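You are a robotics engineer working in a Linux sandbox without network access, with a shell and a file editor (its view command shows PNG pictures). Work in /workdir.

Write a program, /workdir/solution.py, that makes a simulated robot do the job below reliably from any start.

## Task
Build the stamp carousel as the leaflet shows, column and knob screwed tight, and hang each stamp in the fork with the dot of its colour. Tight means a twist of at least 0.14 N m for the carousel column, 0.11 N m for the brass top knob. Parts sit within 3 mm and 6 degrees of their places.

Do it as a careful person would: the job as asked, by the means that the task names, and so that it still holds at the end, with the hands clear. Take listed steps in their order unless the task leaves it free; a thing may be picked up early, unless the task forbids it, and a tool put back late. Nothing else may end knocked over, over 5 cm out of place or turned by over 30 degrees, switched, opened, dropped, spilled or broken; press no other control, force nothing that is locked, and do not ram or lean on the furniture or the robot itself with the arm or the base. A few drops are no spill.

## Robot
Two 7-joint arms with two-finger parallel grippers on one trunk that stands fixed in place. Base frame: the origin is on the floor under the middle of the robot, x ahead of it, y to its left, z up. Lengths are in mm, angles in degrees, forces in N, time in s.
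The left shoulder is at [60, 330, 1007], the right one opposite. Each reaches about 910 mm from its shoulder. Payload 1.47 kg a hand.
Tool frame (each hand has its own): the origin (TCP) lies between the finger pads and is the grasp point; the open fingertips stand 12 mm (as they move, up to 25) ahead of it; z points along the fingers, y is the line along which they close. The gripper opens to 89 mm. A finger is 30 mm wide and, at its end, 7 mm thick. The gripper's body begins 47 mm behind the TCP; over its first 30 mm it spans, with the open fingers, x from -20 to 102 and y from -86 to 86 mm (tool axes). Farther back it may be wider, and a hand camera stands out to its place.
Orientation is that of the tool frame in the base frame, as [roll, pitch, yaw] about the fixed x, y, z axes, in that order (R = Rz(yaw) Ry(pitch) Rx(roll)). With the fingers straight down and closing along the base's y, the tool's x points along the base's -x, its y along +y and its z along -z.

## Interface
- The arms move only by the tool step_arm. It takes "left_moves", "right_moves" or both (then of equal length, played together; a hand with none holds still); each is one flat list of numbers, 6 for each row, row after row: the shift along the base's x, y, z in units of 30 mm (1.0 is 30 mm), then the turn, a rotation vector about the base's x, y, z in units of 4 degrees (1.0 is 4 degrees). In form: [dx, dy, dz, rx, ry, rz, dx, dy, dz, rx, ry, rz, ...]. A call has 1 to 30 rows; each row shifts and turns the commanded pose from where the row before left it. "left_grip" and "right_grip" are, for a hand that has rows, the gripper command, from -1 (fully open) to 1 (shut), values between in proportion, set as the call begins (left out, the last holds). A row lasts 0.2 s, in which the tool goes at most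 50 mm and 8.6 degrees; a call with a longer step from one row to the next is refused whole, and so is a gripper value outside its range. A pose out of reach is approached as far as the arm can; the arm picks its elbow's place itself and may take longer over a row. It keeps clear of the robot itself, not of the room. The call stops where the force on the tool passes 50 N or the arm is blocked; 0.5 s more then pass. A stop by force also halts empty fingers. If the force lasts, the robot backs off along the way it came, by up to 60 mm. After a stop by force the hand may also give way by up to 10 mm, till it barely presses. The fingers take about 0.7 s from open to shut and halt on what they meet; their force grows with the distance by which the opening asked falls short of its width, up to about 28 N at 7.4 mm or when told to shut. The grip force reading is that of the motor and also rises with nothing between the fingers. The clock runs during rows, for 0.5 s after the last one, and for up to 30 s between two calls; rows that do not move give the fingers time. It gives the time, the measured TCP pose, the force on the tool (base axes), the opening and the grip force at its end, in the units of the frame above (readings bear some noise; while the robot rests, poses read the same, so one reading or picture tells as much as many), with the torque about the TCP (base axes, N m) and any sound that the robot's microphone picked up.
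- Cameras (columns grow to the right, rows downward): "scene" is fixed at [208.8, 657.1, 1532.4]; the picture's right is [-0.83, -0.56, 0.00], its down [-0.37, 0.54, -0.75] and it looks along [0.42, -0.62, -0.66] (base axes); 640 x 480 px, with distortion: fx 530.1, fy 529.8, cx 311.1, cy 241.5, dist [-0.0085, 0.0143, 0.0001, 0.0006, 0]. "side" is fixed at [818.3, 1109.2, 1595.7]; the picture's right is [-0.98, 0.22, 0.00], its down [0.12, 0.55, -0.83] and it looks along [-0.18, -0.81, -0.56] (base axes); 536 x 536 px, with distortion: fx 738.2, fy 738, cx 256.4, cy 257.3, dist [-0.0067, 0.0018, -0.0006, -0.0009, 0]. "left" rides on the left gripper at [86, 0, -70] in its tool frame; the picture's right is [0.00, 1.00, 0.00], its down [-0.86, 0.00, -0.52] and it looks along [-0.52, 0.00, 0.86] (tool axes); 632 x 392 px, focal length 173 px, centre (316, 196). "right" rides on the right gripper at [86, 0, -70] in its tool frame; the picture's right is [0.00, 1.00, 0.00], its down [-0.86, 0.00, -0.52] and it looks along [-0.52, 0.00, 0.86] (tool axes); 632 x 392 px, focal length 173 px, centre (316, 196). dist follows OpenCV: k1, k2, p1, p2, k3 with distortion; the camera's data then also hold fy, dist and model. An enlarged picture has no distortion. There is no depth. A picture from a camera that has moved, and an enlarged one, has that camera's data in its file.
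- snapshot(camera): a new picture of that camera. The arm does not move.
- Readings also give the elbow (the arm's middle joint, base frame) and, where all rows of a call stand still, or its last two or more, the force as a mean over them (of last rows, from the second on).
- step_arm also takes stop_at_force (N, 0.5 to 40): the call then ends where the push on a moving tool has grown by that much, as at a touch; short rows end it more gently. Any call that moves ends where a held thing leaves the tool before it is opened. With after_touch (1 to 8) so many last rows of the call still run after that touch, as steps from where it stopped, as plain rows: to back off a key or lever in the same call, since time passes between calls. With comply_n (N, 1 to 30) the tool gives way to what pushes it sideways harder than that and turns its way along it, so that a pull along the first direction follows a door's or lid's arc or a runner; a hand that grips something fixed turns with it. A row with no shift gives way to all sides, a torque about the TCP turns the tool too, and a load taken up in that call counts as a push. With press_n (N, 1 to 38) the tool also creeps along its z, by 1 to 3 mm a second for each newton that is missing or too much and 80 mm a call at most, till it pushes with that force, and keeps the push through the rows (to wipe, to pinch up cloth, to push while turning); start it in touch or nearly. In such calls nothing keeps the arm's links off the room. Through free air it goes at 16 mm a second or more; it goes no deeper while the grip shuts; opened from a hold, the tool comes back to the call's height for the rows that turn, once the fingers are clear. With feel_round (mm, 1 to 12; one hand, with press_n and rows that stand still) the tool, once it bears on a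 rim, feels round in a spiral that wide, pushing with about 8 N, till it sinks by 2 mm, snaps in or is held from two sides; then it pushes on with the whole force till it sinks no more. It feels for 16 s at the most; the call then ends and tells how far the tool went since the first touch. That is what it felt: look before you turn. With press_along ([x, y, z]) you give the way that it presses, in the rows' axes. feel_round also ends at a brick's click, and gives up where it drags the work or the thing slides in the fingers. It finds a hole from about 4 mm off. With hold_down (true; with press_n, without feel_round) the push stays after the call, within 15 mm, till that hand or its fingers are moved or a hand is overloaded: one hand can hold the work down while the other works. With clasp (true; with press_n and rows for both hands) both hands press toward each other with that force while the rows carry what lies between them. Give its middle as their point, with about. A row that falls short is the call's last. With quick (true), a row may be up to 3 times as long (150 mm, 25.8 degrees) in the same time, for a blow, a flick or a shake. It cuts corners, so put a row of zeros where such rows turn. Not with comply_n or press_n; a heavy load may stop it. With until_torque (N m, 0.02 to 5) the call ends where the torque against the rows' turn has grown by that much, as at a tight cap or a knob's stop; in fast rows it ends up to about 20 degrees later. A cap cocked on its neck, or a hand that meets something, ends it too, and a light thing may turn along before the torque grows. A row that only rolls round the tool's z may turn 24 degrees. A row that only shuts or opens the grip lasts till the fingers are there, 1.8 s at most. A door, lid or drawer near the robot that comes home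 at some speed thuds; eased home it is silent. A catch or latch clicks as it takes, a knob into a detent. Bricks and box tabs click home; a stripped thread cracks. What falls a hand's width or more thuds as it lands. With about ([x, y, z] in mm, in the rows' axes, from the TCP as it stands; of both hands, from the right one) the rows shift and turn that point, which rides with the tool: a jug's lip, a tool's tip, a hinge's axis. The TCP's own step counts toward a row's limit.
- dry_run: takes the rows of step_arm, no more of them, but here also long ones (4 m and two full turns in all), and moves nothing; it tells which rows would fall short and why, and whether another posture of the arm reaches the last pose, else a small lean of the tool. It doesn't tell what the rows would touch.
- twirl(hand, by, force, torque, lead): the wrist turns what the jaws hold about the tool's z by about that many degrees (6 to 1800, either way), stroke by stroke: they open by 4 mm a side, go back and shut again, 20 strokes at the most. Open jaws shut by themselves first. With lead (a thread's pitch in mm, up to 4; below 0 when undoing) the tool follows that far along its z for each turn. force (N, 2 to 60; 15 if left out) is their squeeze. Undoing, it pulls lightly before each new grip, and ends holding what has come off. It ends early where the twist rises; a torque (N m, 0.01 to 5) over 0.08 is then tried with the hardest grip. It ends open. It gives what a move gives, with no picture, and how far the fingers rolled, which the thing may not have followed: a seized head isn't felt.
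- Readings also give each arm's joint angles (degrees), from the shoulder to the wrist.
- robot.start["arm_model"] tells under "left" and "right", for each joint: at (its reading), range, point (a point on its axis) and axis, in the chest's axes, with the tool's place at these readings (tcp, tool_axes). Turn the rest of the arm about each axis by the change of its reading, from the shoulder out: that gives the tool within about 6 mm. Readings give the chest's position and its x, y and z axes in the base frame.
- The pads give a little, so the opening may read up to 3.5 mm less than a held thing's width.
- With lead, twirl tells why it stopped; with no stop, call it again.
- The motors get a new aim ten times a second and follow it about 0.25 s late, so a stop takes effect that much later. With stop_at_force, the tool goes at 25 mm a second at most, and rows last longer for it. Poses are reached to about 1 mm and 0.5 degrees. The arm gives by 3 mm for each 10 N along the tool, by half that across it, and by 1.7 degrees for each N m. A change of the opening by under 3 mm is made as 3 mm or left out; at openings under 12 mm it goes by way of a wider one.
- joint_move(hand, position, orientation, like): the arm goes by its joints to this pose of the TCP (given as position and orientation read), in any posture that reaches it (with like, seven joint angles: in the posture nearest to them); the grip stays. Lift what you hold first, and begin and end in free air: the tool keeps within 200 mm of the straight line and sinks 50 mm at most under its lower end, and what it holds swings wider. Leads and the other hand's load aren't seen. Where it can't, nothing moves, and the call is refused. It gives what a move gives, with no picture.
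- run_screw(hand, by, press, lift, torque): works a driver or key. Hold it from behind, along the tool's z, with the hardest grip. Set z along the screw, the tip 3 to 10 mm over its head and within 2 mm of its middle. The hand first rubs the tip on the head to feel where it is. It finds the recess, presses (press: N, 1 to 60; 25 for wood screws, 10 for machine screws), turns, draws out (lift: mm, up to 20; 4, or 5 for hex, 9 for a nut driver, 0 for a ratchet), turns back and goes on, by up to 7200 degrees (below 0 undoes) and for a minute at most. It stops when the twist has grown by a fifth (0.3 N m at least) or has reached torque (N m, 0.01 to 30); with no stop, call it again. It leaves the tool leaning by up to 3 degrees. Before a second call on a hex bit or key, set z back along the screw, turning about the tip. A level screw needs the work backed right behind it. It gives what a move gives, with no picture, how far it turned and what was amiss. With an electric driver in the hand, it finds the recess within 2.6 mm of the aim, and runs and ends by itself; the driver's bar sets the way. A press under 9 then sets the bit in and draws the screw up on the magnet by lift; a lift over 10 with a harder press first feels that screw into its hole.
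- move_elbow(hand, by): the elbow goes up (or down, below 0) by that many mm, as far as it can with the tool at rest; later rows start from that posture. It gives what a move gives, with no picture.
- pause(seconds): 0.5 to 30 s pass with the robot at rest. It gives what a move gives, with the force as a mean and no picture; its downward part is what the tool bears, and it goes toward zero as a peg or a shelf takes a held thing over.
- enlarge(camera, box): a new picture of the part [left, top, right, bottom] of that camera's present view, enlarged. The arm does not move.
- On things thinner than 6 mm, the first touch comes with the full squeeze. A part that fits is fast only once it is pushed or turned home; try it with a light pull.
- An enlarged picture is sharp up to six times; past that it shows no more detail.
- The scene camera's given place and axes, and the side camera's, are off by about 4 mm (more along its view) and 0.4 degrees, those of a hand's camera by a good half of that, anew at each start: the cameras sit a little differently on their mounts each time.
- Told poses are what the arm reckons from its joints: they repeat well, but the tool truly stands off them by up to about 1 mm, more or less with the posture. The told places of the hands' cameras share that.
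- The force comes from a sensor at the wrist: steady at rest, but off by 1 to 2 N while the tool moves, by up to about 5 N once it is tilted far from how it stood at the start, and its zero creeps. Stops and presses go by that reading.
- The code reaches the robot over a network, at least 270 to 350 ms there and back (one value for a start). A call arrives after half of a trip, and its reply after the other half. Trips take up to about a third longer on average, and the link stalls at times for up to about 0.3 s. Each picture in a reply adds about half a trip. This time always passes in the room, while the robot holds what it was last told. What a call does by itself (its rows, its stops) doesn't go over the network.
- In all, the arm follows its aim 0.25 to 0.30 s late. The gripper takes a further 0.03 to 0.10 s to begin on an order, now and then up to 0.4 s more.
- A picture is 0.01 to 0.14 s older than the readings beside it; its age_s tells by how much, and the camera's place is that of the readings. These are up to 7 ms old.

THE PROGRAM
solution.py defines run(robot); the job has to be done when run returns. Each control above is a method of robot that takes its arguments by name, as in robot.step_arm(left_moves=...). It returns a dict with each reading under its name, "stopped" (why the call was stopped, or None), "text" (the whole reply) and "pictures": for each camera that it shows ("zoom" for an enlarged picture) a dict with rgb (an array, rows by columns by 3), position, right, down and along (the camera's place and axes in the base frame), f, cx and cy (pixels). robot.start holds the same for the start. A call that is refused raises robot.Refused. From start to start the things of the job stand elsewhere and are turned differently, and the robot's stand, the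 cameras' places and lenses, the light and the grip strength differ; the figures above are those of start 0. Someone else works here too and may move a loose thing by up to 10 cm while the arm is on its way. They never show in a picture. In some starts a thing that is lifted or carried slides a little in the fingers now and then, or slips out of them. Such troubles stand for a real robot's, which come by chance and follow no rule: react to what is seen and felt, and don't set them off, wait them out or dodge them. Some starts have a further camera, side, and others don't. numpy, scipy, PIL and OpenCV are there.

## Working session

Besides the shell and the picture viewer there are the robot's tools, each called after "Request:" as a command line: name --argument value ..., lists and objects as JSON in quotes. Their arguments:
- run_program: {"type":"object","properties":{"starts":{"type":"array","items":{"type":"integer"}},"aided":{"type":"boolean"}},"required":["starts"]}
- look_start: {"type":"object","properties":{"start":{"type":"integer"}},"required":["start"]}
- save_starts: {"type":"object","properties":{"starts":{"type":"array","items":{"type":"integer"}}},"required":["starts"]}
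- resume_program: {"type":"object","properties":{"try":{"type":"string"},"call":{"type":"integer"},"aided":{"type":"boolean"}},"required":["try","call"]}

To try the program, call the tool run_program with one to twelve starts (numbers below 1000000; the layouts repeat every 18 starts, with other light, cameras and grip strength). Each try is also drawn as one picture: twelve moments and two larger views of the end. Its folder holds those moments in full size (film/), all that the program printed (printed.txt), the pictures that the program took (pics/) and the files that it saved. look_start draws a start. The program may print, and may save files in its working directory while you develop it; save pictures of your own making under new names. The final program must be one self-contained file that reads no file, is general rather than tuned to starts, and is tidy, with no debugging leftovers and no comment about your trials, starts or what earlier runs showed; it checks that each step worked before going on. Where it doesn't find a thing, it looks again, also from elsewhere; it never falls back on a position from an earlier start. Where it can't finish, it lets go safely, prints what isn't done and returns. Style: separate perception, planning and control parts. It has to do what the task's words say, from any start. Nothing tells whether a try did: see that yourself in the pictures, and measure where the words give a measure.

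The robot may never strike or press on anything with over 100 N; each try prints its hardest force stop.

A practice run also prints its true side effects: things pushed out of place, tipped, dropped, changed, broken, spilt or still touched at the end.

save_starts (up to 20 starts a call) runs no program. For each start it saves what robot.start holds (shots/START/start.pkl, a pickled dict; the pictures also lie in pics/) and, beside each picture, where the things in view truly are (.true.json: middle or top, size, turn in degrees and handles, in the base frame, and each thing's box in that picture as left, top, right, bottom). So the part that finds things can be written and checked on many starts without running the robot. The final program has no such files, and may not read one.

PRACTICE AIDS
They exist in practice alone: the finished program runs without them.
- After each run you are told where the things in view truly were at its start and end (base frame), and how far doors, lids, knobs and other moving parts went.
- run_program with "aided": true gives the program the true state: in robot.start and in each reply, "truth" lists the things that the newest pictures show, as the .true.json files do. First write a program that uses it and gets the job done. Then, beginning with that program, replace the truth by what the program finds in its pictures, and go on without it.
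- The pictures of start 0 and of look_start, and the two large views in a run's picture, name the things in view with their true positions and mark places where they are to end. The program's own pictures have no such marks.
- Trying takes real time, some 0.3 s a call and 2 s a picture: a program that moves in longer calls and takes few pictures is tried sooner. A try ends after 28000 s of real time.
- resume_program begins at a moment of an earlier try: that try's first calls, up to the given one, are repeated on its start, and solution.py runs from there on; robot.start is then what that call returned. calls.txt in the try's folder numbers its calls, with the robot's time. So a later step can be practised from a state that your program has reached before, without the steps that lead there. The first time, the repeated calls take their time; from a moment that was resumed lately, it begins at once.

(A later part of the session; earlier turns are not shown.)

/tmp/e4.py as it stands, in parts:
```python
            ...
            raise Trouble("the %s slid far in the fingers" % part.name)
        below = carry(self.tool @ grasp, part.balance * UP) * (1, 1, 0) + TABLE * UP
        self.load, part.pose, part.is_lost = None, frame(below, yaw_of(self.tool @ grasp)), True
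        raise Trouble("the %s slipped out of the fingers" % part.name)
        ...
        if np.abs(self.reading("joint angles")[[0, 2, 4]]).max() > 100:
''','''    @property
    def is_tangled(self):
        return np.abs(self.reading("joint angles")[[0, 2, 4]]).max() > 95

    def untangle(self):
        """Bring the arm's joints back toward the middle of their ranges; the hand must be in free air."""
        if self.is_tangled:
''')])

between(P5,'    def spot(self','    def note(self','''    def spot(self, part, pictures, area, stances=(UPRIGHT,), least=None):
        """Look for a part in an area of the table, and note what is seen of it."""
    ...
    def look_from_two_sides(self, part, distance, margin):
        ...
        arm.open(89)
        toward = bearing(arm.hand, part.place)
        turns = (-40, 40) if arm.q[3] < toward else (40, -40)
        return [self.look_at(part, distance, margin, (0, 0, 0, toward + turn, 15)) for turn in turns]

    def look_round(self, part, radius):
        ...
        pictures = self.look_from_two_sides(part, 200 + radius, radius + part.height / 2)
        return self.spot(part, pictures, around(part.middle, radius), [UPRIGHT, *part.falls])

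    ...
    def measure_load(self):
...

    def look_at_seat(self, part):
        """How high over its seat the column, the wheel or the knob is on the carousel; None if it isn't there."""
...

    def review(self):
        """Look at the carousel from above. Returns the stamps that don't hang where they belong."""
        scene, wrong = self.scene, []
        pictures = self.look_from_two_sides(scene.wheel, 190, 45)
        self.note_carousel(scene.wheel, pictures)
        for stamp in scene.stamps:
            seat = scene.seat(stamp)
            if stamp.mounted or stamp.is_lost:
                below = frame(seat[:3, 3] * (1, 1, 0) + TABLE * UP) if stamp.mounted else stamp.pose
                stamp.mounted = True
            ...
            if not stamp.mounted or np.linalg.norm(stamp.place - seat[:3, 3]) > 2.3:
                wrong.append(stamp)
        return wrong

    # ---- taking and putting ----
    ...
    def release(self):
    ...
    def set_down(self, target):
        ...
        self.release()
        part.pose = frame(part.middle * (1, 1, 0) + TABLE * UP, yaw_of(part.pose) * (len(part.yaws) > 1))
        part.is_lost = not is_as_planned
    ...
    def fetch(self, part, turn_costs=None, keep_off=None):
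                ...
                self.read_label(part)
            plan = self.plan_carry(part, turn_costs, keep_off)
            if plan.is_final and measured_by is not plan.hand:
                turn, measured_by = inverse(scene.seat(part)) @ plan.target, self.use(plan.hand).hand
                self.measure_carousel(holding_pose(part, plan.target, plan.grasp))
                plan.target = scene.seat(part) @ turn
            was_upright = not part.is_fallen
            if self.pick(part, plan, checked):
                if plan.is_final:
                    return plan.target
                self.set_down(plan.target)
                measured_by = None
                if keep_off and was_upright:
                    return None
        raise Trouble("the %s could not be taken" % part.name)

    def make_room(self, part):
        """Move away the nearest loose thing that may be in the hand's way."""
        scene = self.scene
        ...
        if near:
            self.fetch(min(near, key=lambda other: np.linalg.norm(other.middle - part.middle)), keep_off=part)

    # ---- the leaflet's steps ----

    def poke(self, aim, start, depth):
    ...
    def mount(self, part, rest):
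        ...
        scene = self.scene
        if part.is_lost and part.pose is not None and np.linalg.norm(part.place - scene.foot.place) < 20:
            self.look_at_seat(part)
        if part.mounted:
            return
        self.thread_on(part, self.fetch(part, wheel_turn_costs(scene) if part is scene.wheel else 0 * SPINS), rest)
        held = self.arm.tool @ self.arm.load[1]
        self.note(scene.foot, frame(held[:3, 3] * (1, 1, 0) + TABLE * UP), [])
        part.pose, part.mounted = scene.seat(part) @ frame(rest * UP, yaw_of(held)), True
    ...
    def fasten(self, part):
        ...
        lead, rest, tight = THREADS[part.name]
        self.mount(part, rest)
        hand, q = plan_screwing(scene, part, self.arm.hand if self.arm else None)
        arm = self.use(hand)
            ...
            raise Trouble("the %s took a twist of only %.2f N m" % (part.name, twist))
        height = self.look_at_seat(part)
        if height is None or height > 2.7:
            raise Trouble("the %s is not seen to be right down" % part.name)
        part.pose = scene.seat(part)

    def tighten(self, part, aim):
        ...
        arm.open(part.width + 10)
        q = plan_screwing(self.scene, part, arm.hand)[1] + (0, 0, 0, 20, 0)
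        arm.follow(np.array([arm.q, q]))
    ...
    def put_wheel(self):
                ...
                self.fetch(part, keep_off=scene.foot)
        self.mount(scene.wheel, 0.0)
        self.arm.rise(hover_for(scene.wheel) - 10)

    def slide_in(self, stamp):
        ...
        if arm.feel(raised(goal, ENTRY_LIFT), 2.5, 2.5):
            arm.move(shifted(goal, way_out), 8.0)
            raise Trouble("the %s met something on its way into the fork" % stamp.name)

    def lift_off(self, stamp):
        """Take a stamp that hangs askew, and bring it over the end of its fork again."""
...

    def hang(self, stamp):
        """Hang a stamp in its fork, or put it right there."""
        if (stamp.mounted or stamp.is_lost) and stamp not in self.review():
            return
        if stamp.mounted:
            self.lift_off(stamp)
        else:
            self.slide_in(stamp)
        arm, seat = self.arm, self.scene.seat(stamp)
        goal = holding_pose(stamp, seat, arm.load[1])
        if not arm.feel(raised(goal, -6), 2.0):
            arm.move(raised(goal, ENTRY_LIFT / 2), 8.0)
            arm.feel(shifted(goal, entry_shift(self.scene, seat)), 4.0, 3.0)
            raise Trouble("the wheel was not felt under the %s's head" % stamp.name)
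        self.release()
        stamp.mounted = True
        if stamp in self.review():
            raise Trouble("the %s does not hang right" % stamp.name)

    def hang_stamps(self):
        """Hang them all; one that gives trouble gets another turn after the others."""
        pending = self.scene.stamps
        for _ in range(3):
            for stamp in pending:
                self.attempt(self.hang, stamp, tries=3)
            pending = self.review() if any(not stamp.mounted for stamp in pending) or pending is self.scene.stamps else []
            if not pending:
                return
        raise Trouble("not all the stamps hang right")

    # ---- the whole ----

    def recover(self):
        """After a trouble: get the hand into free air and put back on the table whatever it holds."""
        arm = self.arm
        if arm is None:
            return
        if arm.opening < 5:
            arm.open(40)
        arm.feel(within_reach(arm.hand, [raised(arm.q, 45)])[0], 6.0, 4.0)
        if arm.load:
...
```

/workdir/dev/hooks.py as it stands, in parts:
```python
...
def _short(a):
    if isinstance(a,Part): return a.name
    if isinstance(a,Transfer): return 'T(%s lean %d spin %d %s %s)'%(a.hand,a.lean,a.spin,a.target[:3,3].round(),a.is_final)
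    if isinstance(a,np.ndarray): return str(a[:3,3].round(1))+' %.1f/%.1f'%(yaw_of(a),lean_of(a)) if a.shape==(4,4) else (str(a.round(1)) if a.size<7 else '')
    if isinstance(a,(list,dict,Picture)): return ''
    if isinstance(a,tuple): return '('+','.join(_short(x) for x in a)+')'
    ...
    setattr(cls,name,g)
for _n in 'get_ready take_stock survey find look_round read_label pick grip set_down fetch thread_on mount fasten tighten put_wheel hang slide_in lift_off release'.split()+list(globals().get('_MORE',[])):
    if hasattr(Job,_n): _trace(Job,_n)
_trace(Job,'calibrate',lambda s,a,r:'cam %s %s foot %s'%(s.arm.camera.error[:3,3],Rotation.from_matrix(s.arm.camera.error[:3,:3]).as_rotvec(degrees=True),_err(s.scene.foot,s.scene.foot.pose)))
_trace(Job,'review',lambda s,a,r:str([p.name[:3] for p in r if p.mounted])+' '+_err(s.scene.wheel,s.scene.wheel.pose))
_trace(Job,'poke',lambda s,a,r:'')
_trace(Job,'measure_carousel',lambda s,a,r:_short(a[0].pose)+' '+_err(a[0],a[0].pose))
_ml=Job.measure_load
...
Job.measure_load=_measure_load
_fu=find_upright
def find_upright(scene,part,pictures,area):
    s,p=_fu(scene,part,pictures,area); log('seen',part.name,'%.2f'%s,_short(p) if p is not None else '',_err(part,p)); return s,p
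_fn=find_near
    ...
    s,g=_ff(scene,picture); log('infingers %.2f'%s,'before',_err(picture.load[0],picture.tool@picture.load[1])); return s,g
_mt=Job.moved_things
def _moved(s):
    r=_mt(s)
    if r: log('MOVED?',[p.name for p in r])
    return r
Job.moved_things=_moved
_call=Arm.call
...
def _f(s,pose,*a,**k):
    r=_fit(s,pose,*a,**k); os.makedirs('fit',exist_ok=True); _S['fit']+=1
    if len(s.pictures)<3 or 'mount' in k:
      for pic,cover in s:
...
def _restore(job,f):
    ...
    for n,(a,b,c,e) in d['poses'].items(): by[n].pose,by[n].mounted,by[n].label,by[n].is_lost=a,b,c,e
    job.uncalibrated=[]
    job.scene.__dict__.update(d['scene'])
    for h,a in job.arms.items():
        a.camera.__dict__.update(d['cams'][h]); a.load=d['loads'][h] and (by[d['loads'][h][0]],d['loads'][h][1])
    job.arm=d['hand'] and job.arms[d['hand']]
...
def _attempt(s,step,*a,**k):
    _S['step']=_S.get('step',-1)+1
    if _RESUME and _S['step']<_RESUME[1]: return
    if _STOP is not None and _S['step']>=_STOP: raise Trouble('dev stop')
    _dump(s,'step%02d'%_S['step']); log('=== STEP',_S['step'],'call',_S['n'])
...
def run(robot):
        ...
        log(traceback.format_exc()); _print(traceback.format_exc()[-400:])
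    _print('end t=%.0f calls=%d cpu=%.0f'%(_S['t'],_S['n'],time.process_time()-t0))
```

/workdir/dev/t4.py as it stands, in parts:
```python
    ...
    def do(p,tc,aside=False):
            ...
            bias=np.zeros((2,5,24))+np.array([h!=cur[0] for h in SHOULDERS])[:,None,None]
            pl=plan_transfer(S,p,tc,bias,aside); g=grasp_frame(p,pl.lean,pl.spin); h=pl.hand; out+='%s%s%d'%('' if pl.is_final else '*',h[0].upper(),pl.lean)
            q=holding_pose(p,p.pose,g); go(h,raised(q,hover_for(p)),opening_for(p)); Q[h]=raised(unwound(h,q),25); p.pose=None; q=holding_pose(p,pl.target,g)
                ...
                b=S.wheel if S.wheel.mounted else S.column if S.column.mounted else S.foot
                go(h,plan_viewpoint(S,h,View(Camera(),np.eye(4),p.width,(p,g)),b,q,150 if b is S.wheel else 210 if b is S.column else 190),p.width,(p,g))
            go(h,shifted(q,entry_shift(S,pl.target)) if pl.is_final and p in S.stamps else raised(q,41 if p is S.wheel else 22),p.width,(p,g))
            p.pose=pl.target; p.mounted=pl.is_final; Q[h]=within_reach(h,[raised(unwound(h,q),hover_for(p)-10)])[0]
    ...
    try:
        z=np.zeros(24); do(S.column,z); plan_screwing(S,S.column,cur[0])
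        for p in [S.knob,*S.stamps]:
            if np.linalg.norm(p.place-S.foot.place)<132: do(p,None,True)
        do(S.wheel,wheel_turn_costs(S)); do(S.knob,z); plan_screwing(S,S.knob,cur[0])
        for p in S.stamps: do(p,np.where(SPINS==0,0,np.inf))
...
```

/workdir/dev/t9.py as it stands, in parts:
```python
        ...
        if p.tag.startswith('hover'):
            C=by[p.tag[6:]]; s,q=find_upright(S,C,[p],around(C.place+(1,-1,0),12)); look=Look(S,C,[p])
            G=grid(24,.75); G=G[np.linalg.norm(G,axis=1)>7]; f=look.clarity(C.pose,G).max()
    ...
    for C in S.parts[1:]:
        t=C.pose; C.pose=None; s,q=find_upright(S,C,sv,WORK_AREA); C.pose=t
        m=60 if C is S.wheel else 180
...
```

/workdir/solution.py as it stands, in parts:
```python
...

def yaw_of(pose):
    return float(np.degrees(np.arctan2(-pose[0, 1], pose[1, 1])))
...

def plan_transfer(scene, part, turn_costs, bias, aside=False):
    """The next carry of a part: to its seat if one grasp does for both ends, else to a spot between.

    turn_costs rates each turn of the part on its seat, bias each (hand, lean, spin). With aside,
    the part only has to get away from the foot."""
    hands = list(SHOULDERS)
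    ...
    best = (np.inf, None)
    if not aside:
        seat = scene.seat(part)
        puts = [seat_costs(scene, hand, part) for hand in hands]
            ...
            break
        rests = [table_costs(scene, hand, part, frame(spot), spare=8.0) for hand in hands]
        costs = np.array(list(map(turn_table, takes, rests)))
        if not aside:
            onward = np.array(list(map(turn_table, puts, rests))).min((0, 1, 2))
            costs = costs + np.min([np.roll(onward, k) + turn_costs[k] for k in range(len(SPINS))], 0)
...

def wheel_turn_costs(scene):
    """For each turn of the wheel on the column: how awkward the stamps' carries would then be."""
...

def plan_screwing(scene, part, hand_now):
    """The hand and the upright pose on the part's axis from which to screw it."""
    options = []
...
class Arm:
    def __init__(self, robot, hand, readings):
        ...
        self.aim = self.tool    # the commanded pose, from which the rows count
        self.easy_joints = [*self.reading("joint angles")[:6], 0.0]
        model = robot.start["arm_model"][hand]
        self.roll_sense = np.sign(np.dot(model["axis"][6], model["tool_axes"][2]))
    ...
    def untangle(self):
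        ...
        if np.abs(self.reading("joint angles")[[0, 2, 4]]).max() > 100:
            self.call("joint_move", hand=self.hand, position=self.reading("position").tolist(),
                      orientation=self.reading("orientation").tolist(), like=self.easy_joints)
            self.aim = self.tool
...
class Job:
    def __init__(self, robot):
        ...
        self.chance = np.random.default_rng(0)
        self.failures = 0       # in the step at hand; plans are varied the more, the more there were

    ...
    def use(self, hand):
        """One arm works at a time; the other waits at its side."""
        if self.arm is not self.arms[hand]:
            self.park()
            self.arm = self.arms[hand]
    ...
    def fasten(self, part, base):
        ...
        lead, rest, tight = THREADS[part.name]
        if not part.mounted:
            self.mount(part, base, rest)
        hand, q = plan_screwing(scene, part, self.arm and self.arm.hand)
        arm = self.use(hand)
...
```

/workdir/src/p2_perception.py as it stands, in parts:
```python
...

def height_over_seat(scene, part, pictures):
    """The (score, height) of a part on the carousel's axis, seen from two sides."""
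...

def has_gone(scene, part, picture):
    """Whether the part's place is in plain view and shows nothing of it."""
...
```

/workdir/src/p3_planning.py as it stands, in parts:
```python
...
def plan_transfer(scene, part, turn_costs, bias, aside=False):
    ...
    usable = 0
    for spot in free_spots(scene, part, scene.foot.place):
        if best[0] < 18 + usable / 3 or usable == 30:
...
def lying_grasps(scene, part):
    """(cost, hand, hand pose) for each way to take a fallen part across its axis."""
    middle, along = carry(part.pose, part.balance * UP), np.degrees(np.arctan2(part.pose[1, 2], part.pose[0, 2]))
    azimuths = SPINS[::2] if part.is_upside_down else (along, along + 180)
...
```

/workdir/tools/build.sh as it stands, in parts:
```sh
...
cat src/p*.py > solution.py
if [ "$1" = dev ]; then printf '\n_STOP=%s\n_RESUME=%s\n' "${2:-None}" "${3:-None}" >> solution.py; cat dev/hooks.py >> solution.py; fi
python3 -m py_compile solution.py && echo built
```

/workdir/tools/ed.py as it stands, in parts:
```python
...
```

```bash
cd /workdir && cat > /tmp/e5.py <<'EOF'
exec(open('/tmp/e4.py').read())
edit(P1,[('''    @property
    def is_fallen(self):''','''    @property
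    def spot(self):
        """Where the part is on the table, or over it."""
        return on_table(carry(self.pose, self.balance * UP))

    @property
    def is_fallen(self):'''),
('''def yaw_of(pose):''','''def on_table(point):
    return np.r_[point[:2], TABLE]


def yaw_of(pose):''')])
s=open(P5).read().replace('part.middle * (1, 1, 0) + TABLE * UP','part.spot').replace('.middle','.spot').replace('self.spot(','self.look_for(').replace('def spot(','def look_for(')
s=s.replace('seat[:3, 3] * (1, 1, 0) + TABLE * UP','on_table(seat[:3, 3])').replace('held[:3, 3] * (1, 1, 0) + TABLE * UP','on_table(held[:3, 3])')
open(P5,'w').write(s)
between(P2,'def height_over_seat','def has_gone','')
edit(P3,[('''def plan_transfer(scene, part, turn_costs, bias, aside=False):''','''def plan_transfer(scene, part, turn_costs, bias, keep_off=None):'''),
('''bias each (hand, lean, spin). With aside,
    the part only has to get away from the foot."""''','''bias each (hand, lean, spin). With keep_off,
    the part only has to get away from that thing."""'''),
('''    if not aside:
        seat = scene.seat(part)''','''    spots = free_spots(scene, part, scene.foot.place)
    if keep_off:
        spots = spots[np.linalg.norm(spots - keep_off.spot, axis=1) > 125 + part.radius]
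    else:
        seat = scene.seat(part)'''),
('''    for spot in free_spots(scene, part, scene.foot.place):''','''    for spot in spots:'''),
('''        if not aside:
            onward''','''        if not keep_off:
            onward'''),
('''        rests = [table_costs''','''        leaves = [table_costs'''),('takes, rests)))','takes, leaves)))'),('puts, rests)))','puts, leaves)))'),
('''    middle, along = carry(part.pose''','''    middle, along = carry(part.pose'''),
('''def wheel_turn_costs(''','''def plan_retake(scene, part, doubt):
    """The hand and the grasp for a part that is on the carousel, but not as it should be."""
    hands = list(SHOULDERS)
    costs = np.array([seat_costs(scene, hand, part) for hand in hands])[..., None]
    cost, hand, lean, spin, _ = cheapest(costs + doubt(costs.shape), hands)
    if not np.isfinite(cost):
        raise Crowded("no hand can get at the " + part.name)
    return hand, grasp_frame(part, lean, spin) @ frame(yaw=yaw_of(part.pose) - yaw_of(scene.seat(part)))


def wheel_turn_costs('''),
('''def plan_screwing(scene, part, hand_now):
    """The hand and the upright pose on the part's axis from which to screw it."""''','''def plan_upright(scene, part, hand_now):
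    """The hand, and its upright pose on the part's axis, from which it can turn the part both ways."""'''),
])
edit(P4,[('''        below = carry(self.tool @ grasp, part.balance * UP) * (1, 1, 0) + TABLE * UP
''','''        below = on_table(carry(self.tool @ grasp, part.balance * UP))
'''),
('''        self.easy_joints = [*self.reading("joint angles")[:6], 0.0]
''',''),
('''.max() > 95''','''.max() > 85'''),
('''            self.call("joint_move", hand''','''            easy = self.reading("joint angles") * (0, 0, 0, 1, 0, 1, 0)
            easy[0] = bearing(self.hand, self.q)
            self.call("joint_move", hand'''),('like=self.easy_joints','like=easy.tolist()')])
edit(P5,[('''        self.failures = 0       #''','''        self.unhung = list(self.scene.stamps)
        self.is_troubled = False
        self.failures = 0       #'''),
('''        if self.arm is not self.arms[hand]:
''','''        if self.arm is not self.arms[hand] or self.arm.is_tangled:
'''),
('''            plan = self.plan_carry(part, turn_costs, keep_off)
            if plan.is_final and measured_by is not plan.hand:
                turn, measured_by = inverse(scene.seat(part)) @ plan.target, self.use(plan.hand).hand
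                self.measure_carousel(holding_pose(part, plan.target, plan.grasp))
                plan.target = scene.seat(part) @ turn
            was_upright = not part.is_fallen
            if self.pick(part, plan, checked):
                if plan.is_final:
                    return plan.target
                self.set_down(plan.target)
                measured_by = None
                if keep_off and was_upright:
                    return None
''','''            try:
                plan = self.plan_carry(part, turn_costs, keep_off)
            except Crowded:
                if keep_off or not self.make_room(part):
                    raise
                continue
            if plan.is_final and measured_by != plan.hand:
                turn, measured_by = inverse(scene.seat(part)) @ plan.target, self.use(plan.hand).hand
                self.measure_carousel(holding_pose(part, plan.target, plan.grasp))
                plan.target = scene.seat(part) @ turn
            if self.pick(part, plan, checked):
                if plan.is_final:
                    return plan.target
                self.set_down(plan.target)
                if keep_off and np.linalg.norm(part.spot - keep_off.spot) > 120 + part.radius:
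                    return None
'''),
('''may be in the hand's way."""''','''may be in the hand's way. Returns whether there was one."""'''),
('''keep_off=part)

''','''keep_off=part)
        return bool(near)

'''),
])
between(P5,'    def look_at_seat(','    def review(','''    def feel_top(self, part):
        """How high over its seat the column, the wheel or the knob is felt to be; None if it isn't there."""
        scene, believed = self.scene, part.pose
        highest = RIMS[part.name][0][0] if part.is_lost else 0.0
        part.pose = scene.seat(part) @ frame(highest * UP)
        try:
            hand, q = plan_upright(scene, part, self.arm.hand if self.arm else None)
            arm, q[2] = self.use(hand), scene.seat(part)[2, 3] + part.height + FINGERTIP
            self.travel(within_reach(hand, [raised(q, highest + 14)])[0])
            arm.open(15 if part is scene.wheel else 0)
            arm.move(raised(q, highest + 10))
            height = arm.q[2] - q[2] if arm.feel(raised(q, -5), 2.5) else None
            arm.rise(20)
        finally:
            part.pose = believed
        return height

''')
edit(P5,[('''            height = arm.q[2] - q[2] if arm.feel(raised(q, -5), 2.5) else None
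''','''            is_there = arm.feel(raised(q, -5), 2.5)
            height = arm.q[2] - q[2] if is_there else None
'''),
('''Returns the stamps that don't hang where they belong."""
        scene, wrong = self.scene, []
''','''Notes the stamps that don't hang where they belong."""
        scene = self.scene
'''),
('''        self.note_carousel(scene.wheel, pictures)
''','''        self.note_carousel(scene.wheel, pictures)
        self.unhung = []
'''),
('''                wrong.append(stamp)
        return wrong
''','''                self.unhung.append(stamp)
'''),
('''        toward = bearing(arm.hand, part.place)
''','''        toward = bearing(arm.hand, part.place) + self.chance.uniform(-12, 12)
'''),
('''    # ---- the leaflet's steps ----
''','''    def retake(self, part):
        """Take a part that sits askew or too high on the carousel, and lift it a little."""
        hand, grasp = plan_retake(self.scene, part, self.doubt)
        arm = self.use(hand)
        arm.open(opening_for(part))
        self.travel(within_reach(hand, [raised(holding_pose(part, part.pose, grasp), hover_for(part))])[0])
        self.grip(part, grasp)
        arm.feel(raised(arm.q, 5), 6.0, 2.5)
        self.measure_load()

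    # ---- the leaflet's steps ----
'''),
('''        if part.is_lost and part.pose is not None and np.linalg.norm(part.place - scene.foot.place) < 20:
            self.look_at_seat(part)
        if part.mounted:
            return
        self.thread_on(part, self.fetch(part, wheel_turn_costs(scene) if part is scene.wheel else 0 * SPINS), rest)
''','''        was_let_go_over_seat = part.is_lost and part.pose is not None and np.linalg.norm(part.spot - scene.foot.spot) < 15
        height = self.feel_top(part) if was_let_go_over_seat else None
        if height is None:
            seat = self.fetch(part, wheel_turn_costs(scene) if part is scene.wheel else 0 * SPINS)
        else:
            seat = scene.seat(part) @ frame(yaw=yaw_of(part.pose))
            part.pose, part.is_lost = frame(height * UP) @ seat, False
            self.retake(part)
        self.thread_on(part, seat, rest)
'''),
('''        self.mount(part, rest)
        hand, q = plan_screwing''','''        if not part.mounted:
            self.mount(part, rest)
        hand, q = plan_upright'''),
('q = plan_screwing(self.scene','q = plan_upright(self.scene'),
('''        height = self.look_at_seat(part)
        if height is None or height > 2.7:
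            raise Trouble("the %s is not seen to be right down" % part.name)
        part.pose = scene.seat(part)
''','''        height = self.feel_top(part)
        if height is None or height > 2.7:
            raise Trouble("the %s is not felt to be right down" % part.name)
'''),
('''        self.mount(scene.wheel, 0.0)
''','''        if not scene.wheel.mounted:
            self.mount(scene.wheel, 0.0)
'''),
('''            arm.move(shifted(goal, way_out), 8.0)
''',''),
])
between(P5,'    def lift_off(','','''    def hang(self, stamp):
        """Hang a stamp in its fork, or put it right there."""
        if stamp.mounted or stamp.is_lost:
            self.review()
        if stamp not in self.unhung:
            return
        if stamp.mounted:
            self.retake(stamp)
            self.arm.feel(raised(holding_pose(stamp, self.scene.seat(stamp), self.arm.load[1]), 5), 2.5)
        else:
            self.slide_in(stamp)
        if not self.arm.feel(raised(holding_pose(stamp, self.scene.seat(stamp), self.arm.load[1]), -6), 2.0):
            raise Trouble("the wheel was not felt under the %s's head" % stamp.name)
        self.release()
        stamp.mounted = True
        self.review()
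        if stamp in self.unhung:
            raise Trouble("the %s does not hang right" % stamp.name)

    # ---- the whole ----

    def leave_wheel(self):
        """Draw a held stamp out of its fork, or from under the wheel."""
        arm = self.arm
        offset = (arm.tool @ arm.load[1])[:3, 3] - self.scene.wheel.place
        radius = np.hypot(*offset[:2])
        if radius < ENTRY_RING - 3 and offset[2] < 0:
            arm.feel(raised(arm.q, np.clip(PLATE - STAMP_HANG + ENTRY_LIFT - offset[2], 0.1, 12)), 4.0, 3.0)
            arm.feel(shifted(arm.q, offset * (1, 1, 0) * (ENTRY_RING / radius - 1)), 4.0, 3.0)

    def recover(self):
        """After a trouble: get the hand into free air, and put back on the table whatever it holds."""
        arm = self.arm
        if arm.load and arm.load[0] in self.scene.stamps and self.scene.wheel.mounted:
            self.leave_wheel()
        if arm.q[2] < 1100:
            arm.feel(within_reach(arm.hand, [raised(arm.q, 45)])[0], 6.0, 4.0)
        if self.use(arm.hand).load:
            self.set_down(plan_rest(self.scene, arm.hand, arm.q, arm.load))

    def attempt(self, step, tries=5):
        """Do a step, trying again after troubles. Returns whether it was done."""
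        for self.failures in range(tries):
            try:
                if self.is_troubled and self.arm:
                    self.recover()
                self.is_troubled = False
                step()
                return True
            except Trouble as trouble:
                self.is_troubled = True
                print("Trouble:", trouble)
        return False

    def build(self):
        """Follow the leaflet. Returns what is left undone."""
        scene = self.scene
        steps = [("find the foot", self.get_ready), ("find the parts", self.take_stock),
                 ("screw the column on", partial(self.fasten, scene.column)), ("put the wheel on", self.put_wheel),
                 ("screw the knob on", partial(self.fasten, scene.knob))]
        while steps and self.attempt(steps[0][1], tries=7):
            steps.pop(0)
        for stamp in [] if steps else 4 * scene.stamps:
            if stamp in self.unhung:
                self.attempt(partial(self.hang, stamp), tries=3)
        return [name for name, _ in steps] + ["hang the " + stamp.name for stamp in self.unhung]

    def let_go(self):
        """The last resort: lower the load where it is until something bears it, and open the fingers."""
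        arm = self.arm
        arm.feel(np.r_[arm.q[:2], TABLE + FINGERTIP, arm.q[3:]], 3.0, 3.0)
        self.release()

    def leave(self):
        """Put down what is held and take the hands away."""
        if not self.attempt(self.park) and self.arm.load:
            self.is_troubled = False
            self.attempt(self.let_go, tries=1)
            self.attempt(self.park)


def run(robot):
    job = Job(robot)
    undone = job.build()
    job.leave()
    print("Not done: " + ", ".join(undone) if undone else "The carousel is built.")
''')
EOF
cp -r src /tmp/src_before_e5; python3 /tmp/e5.py && tools/build.sh final && python3 -m pyflakes solution.py 2>&1 | head; grep -n "TABLE \* UP" src/p[345]*
```

```text
built
python3.13: No module named pyflakes
```

```bash
cd /workdir && cat > /tmp/e6.py <<'EOF'
exec(open('/workdir/tools/ed.py').read())
H='/workdir/dev/hooks.py'
edit(H,[("""'T(%s lean %d spin %d %s %s)'%(a.hand,a.lean,a.spin,a.target[:3,3].round(),a.is_final)""","""'T(%s to %s lean %d %s)'%(a.hand,wrap(tool_pose(a.target@inverse(a.grasp))*[0,0,0,1,1])[3:].round(),lean_of(a.target),a.target[:3,3].round()),a.is_final"""),
("""a.target[:3,3].round()),a.is_final""","""a.target[:3,3].round())+str(a.is_final)"""),
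("""    if isinstance(a,(list,dict,Picture)): return ''""","""    if isinstance(a,(list,dict,set,Picture)): return ''"""),
("slide_in lift_off release'","slide_in retake release feel_top recover make_room leave_wheel let_go park'"),
("""lambda s,a,r:str([p.name[:3] for p in r if p.mounted])""","""lambda s,a,r:str([p.name[:3] for p in s.unhung if p.mounted or p.is_lost])"""),
("""_trace(Job,'measure_carousel',lambda s,a,r:_short(a[0].pose)+' '+_err(a[0],a[0].pose))""","""_trace(Job,'measure_carousel')"""),
("""_fu=find_upright
def find_upright(scene,part,pictures,area):
    s,p=_fu(scene,part,pictures,area)""","""_fu=find_resting
def find_resting(scene,part,pictures,area,stance):
    s,p=_fu(scene,part,pictures,area,stance)"""),
("""_mt=Job.moved_things
def _moved(s):
    r=_mt(s)""","""_mt=Job.gone_neighbours
def _moved(s,part):
    r=_mt(s,part)"""),("Job.moved_things=_moved","Job.gone_neighbours=_moved"),
("len(s.pictures)<3 or 'mount' in k","len(s.pictures)<3"),
("""    if _STOP is not None and _S['step']>=_STOP: raise Trouble('dev stop')""","""    if _STOP is not None and _S['step']>=_STOP: return False"""),
("""_S['step']<_RESUME[1]: return""","""_S['step']<_RESUME[1]: return True"""),
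("""    job.uncalibrated=[]
""","""    job.uncalibrated=[]; job.unhung=[p for p in job.scene.stamps if not p.mounted]
"""),
("""a.load=d['loads'][h] and (by[d['loads'][h][0]],d['loads'][h][1])""","""a.load=d['loads'][h] and (by[d['loads'][h][0]],d['loads'][h][1]); a.grip_width=a.opening"""),
("""    _print('end t=%.0f""","""    if robot.start.get('truth'):
        for c in ('scene','left','right'):
            for t in robot.snapshot(camera=c).get('truth') or []: _S['truth'][t['name']]=t
        T=_S['truth']; C=lambda n:np.array(T[n]['centre']); F=C(_TN['foot']); o=[]
        for n,z in (('column',893.5),('wheel',940.5),('knob',965.5)):
            d=C(_TN[n])-F
            if np.hypot(*d[:2])>1.6 or abs(C(_TN[n])[2]-z)>1.6 or T[_TN[n]]['tilt']>2: o.append('%s %s'%(n,d))
        for c in COLOURS:
            t=T[c+' office stamp']; d=C(c+' office stamp')-F; a=np.degrees(np.arctan2(d[1],d[0])); e=(np.hypot(*d[:2])-56.6,t['centre'][2]-916,float(wrap(t['yaw']-a-90)),t['tilt'])
            log('FINAL',c,np.array(e))
            if abs(e[0])>2 or abs(e[1])>1.1 or abs(e[2])>4 or e[3]>2: o.append('%s %s'%(c,np.array(e).round(1)))
        _print('CHECK',*(o or ['ok']))
    _print('end t=%.0f"""),
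])
s=open(H).read()
s+='''
# ---- fault injection: open the fingers once, at a chosen moment ----
if _FAULT:
    _play=Arm.play
    def _p(s,poses,*a,**k):
        F=_S.setdefault('faults',None)
        if F is None:
            rng=np.random.default_rng(int(abs(s.robot.start['left_position'][0]*10+s.robot.start['right_position'][1]*1000)))
            F=_S['faults']={n:int(rng.choice(v)) for n,v in _FAULT[int(rng.integers(len(_FAULT)))].items()}; _print('FAULTS',F)
        n=s.load and s.load[0].name.split()[0]
        if n in F:
            F[n]-=1
            if F[n]<0:
                del F[n]; log('INJECT',n)
                if len(poses)>6: _play(s,poses[:len(poses)//2],rests=0)
                s.set_fingers(s.opening+14); s.call('pause',seconds=1.0); s.set_fingers(0); s.check_load()
        return _play(s,poses,*a,**k)
    Arm.play=_p
'''
open(H,'w').write(s)
edit('/workdir/tools/build.sh',[("""_RESUME=%s\\n' "${2:-None}" "${3:-None}\"""","""_RESUME=%s\\n_FAULT=%s\\n' "${2:-None}" "${3:-None}" "${4:-None}\"""")])
edit('/workdir/dev/t4.py',[("pl=plan_transfer(S,p,tc,bias,aside); g=grasp_frame(p,pl.lean,pl.spin); h=pl.hand; out+='%s%s%d'%('' if pl.is_final else '*',h[0].upper(),pl.lean)","pl=plan_transfer(S,p,tc,bias,aside and S.foot); g=pl.grasp; h=pl.hand; out+='%s%s%d'%('' if pl.is_final else '*',h[0].upper(),round(tool_pose(inverse(g))[4]))"),
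("plan_screwing(S,S.column","plan_upright(S,S.column"),("plan_screwing(S,S.knob","plan_upright(S,S.knob"),
("""                go(h,plan_viewpoint(S,h,View(Camera(),np.eye(4),p.width,(p,g)),b,q,150 if b is S.wheel else 210 if b is S.column else 190),p.width,(p,g))
""",""),("raised(q,41 if p is S.wheel else 22)","within_reach(h,[raised(q,57 if p is S.wheel else 38)])[0]")])
EOF
python3 /tmp/e6.py; tools/build.sh dev; (python3 dev/t4.py 0 1 2 3 4 5 6 7 8 & python3 dev/t4.py 9 10 11 12 13 14 15 16 17; wait) | cut -c1-260
```

```text
built
9: colL0 blu*R0 wheR0 knoL0 redR0 yelR0 greR0 bluR0 purR0 blaR0 gap 13 2s
10: colL0 wheL0 knoL0 redR0 yelR0 greR0 bluR0 purR0 blaR0 gap 13 3s
0: colL0 wheL0 knoL0 redL10 yelL0 greR10 bluR10 pur*R0L20 bla*R20L20 gap 11 5s
1: colL0 kno*L0 wheL0 knoL0 redR10 yelL0 greR0 bluR10 purL0 blaL0 gap 9 2s
11: col*L20L0 pur*R0 wheL0 knoL0 redR0 yelR0 greL10 bluL0 purR0 blaR0 gap 4 4s
2: col*L20R0 wheR0 kno*L0R0 redR10 yelR0 greR20 bluR0 purR0 blaR10 gap 13 3s
12: colL0 blu*L10 wheL0 knoL0 redR0 yelL0 greR0 bluL0 purR0 blaR0 gap 13 3s
3: colL0 bla*R0 wheL0 knoL0 redL20 yelR0 greR0 bluR10 purL0 blaR0 gap 13 2s
4: colL0 wheL0 knoL0 redL0 yelL0 greL0 bluR0 purR0 blaL0 gap 13 2s
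13: colL0 wheL0 knoL0 redR10 yelL10 greR10 bluL0 purL0 bla*R30L0 gap 13 4s
5: colL0 wheL0 kno*L20L0 redR10 yelR0 greR20 bluL0 purR0 blaR0 gap 13 4s
14: col*L10L0 wheL10 kno*L20R0 redR0 yelR0 greR10 bluR10 purR20 blaR0 gap 13 5s
6: col*L10L0 kno*R0 wheL0 knoL0 redR30 yelL10 greR0 bluR0 purR10 blaR0 gap 9 3s
15: col*L10L0 wheL0 knoL0 redR10 yelL10 greR10 bluR10 purR0 blaL20 gap 12 2s
7: colL0 wheL0 knoL0 redR0 yelL0 greL0 bluL0 purL0 blaR0 gap 12 2s
16: col*L10R0 yel*L0 gre*L0 wheR10 knoR0 redR20 yelL0 greR10 bluR0 purR0 blaR0 gap 13 3s
8: colL0 blu*L0 wheL0 kno*L20L0 redL0 yelR0 greR0 bluL0 purR0 blaR0 gap 13 4s
17: col*L10L0 wheL0 kno*R20L0 redL10 yelL10 greL20 bluL20 purR10 blaL10 gap 10 4s
```

```bash
cd /workdir && sed -i 's/find_upright(S,C,\[p\],around(C.place+(1,-1,0),12))/find_resting(S,C,[p],around(C.place+(1,-1,0),12),UPRIGHT)/; s/find_upright(S,C,sv,WORK_AREA)/find_resting(S,C,sv,WORK_AREA,UPRIGHT)/' dev/t9.py && python3 dev/t9.py
```

```text
hover column       34 err [0.66 1.57 1.64] score min [0.68 0.69 0.72] false max [0.53 0.54] bias x 0.35 yaw [0. 0.]
hover knob         20 err [0.79 1.22 1.52] score min [0.64 0.66 0.69] false max [0.39 0.4 ] bias x 0.28 yaw [0. 0.]
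hover yellow stamp 21 err [1.08 2.15 2.87] score min [0.53 0.56 0.61] false max [0.39 0.43] bias x 0.50 yaw [2.17 3.14]
hover black stamp  21 err [0.96 1.67 1.92] score min [0.67 0.69 0.7 ] false max [0.41 0.45] bias x 0.42 yaw [1.17 1.24]
sv foot            12 err [0.92 1.15 1.66] score min [0.92 0.94 0.95] false max [0. 0.] bias x 0.00 yaw [0. 0.]
sv wheel           12 err [0.8  1.43 1.88] score min [0.81 0.82 0.83] false max [0. 0.] bias x 0.00 yaw [1.27 2.19]
sv red stamp       12 err [0.98 2.09 2.68] score min [0.68 0.7  0.73] false max [0. 0.] bias x 0.00 yaw [2.06 3.61]
sv yellow stamp    12 err [1.15 1.74 1.91] score min [0.62 0.69 0.73] false max [0. 0.] bias x 0.00 yaw [5.15 5.32]
sv green stamp     12 err [0.76 1.67 2.16] score min [0.69 0.71 0.76] false max [0. 0.] bias x 0.00 yaw [1.57 1.61]
sv blue stamp      12 err [1.17 2.07 2.38] score min [0.67 0.75 0.77] false max [0. 0.] bias x 0.00 yaw [1.75 3.01]
sv purple stamp    12 err [0.99 1.19 2.57] score min [0.64 0.72 0.72] false max [0. 0.] bias x 0.00 yaw [2.67 2.86]
sv black stamp     12 err [1.41 1.84 3.45] score min [0.62 0.67 0.68] false max [0. 0.] bias x 0.00 yaw [2.81 2.83]
sv knob            12 err [1.08 1.46 1.52] score min [0.8  0.83 0.84] false max [0. 0.] bias x 0.00 yaw [0. 0.]
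sv column          12 err [1.27 1.64 1.72] score min [0.57 0.59 0.6 ] false max [0. 0.] bias x 0.00 yaw [0. 0.]
157.28463101387024
```

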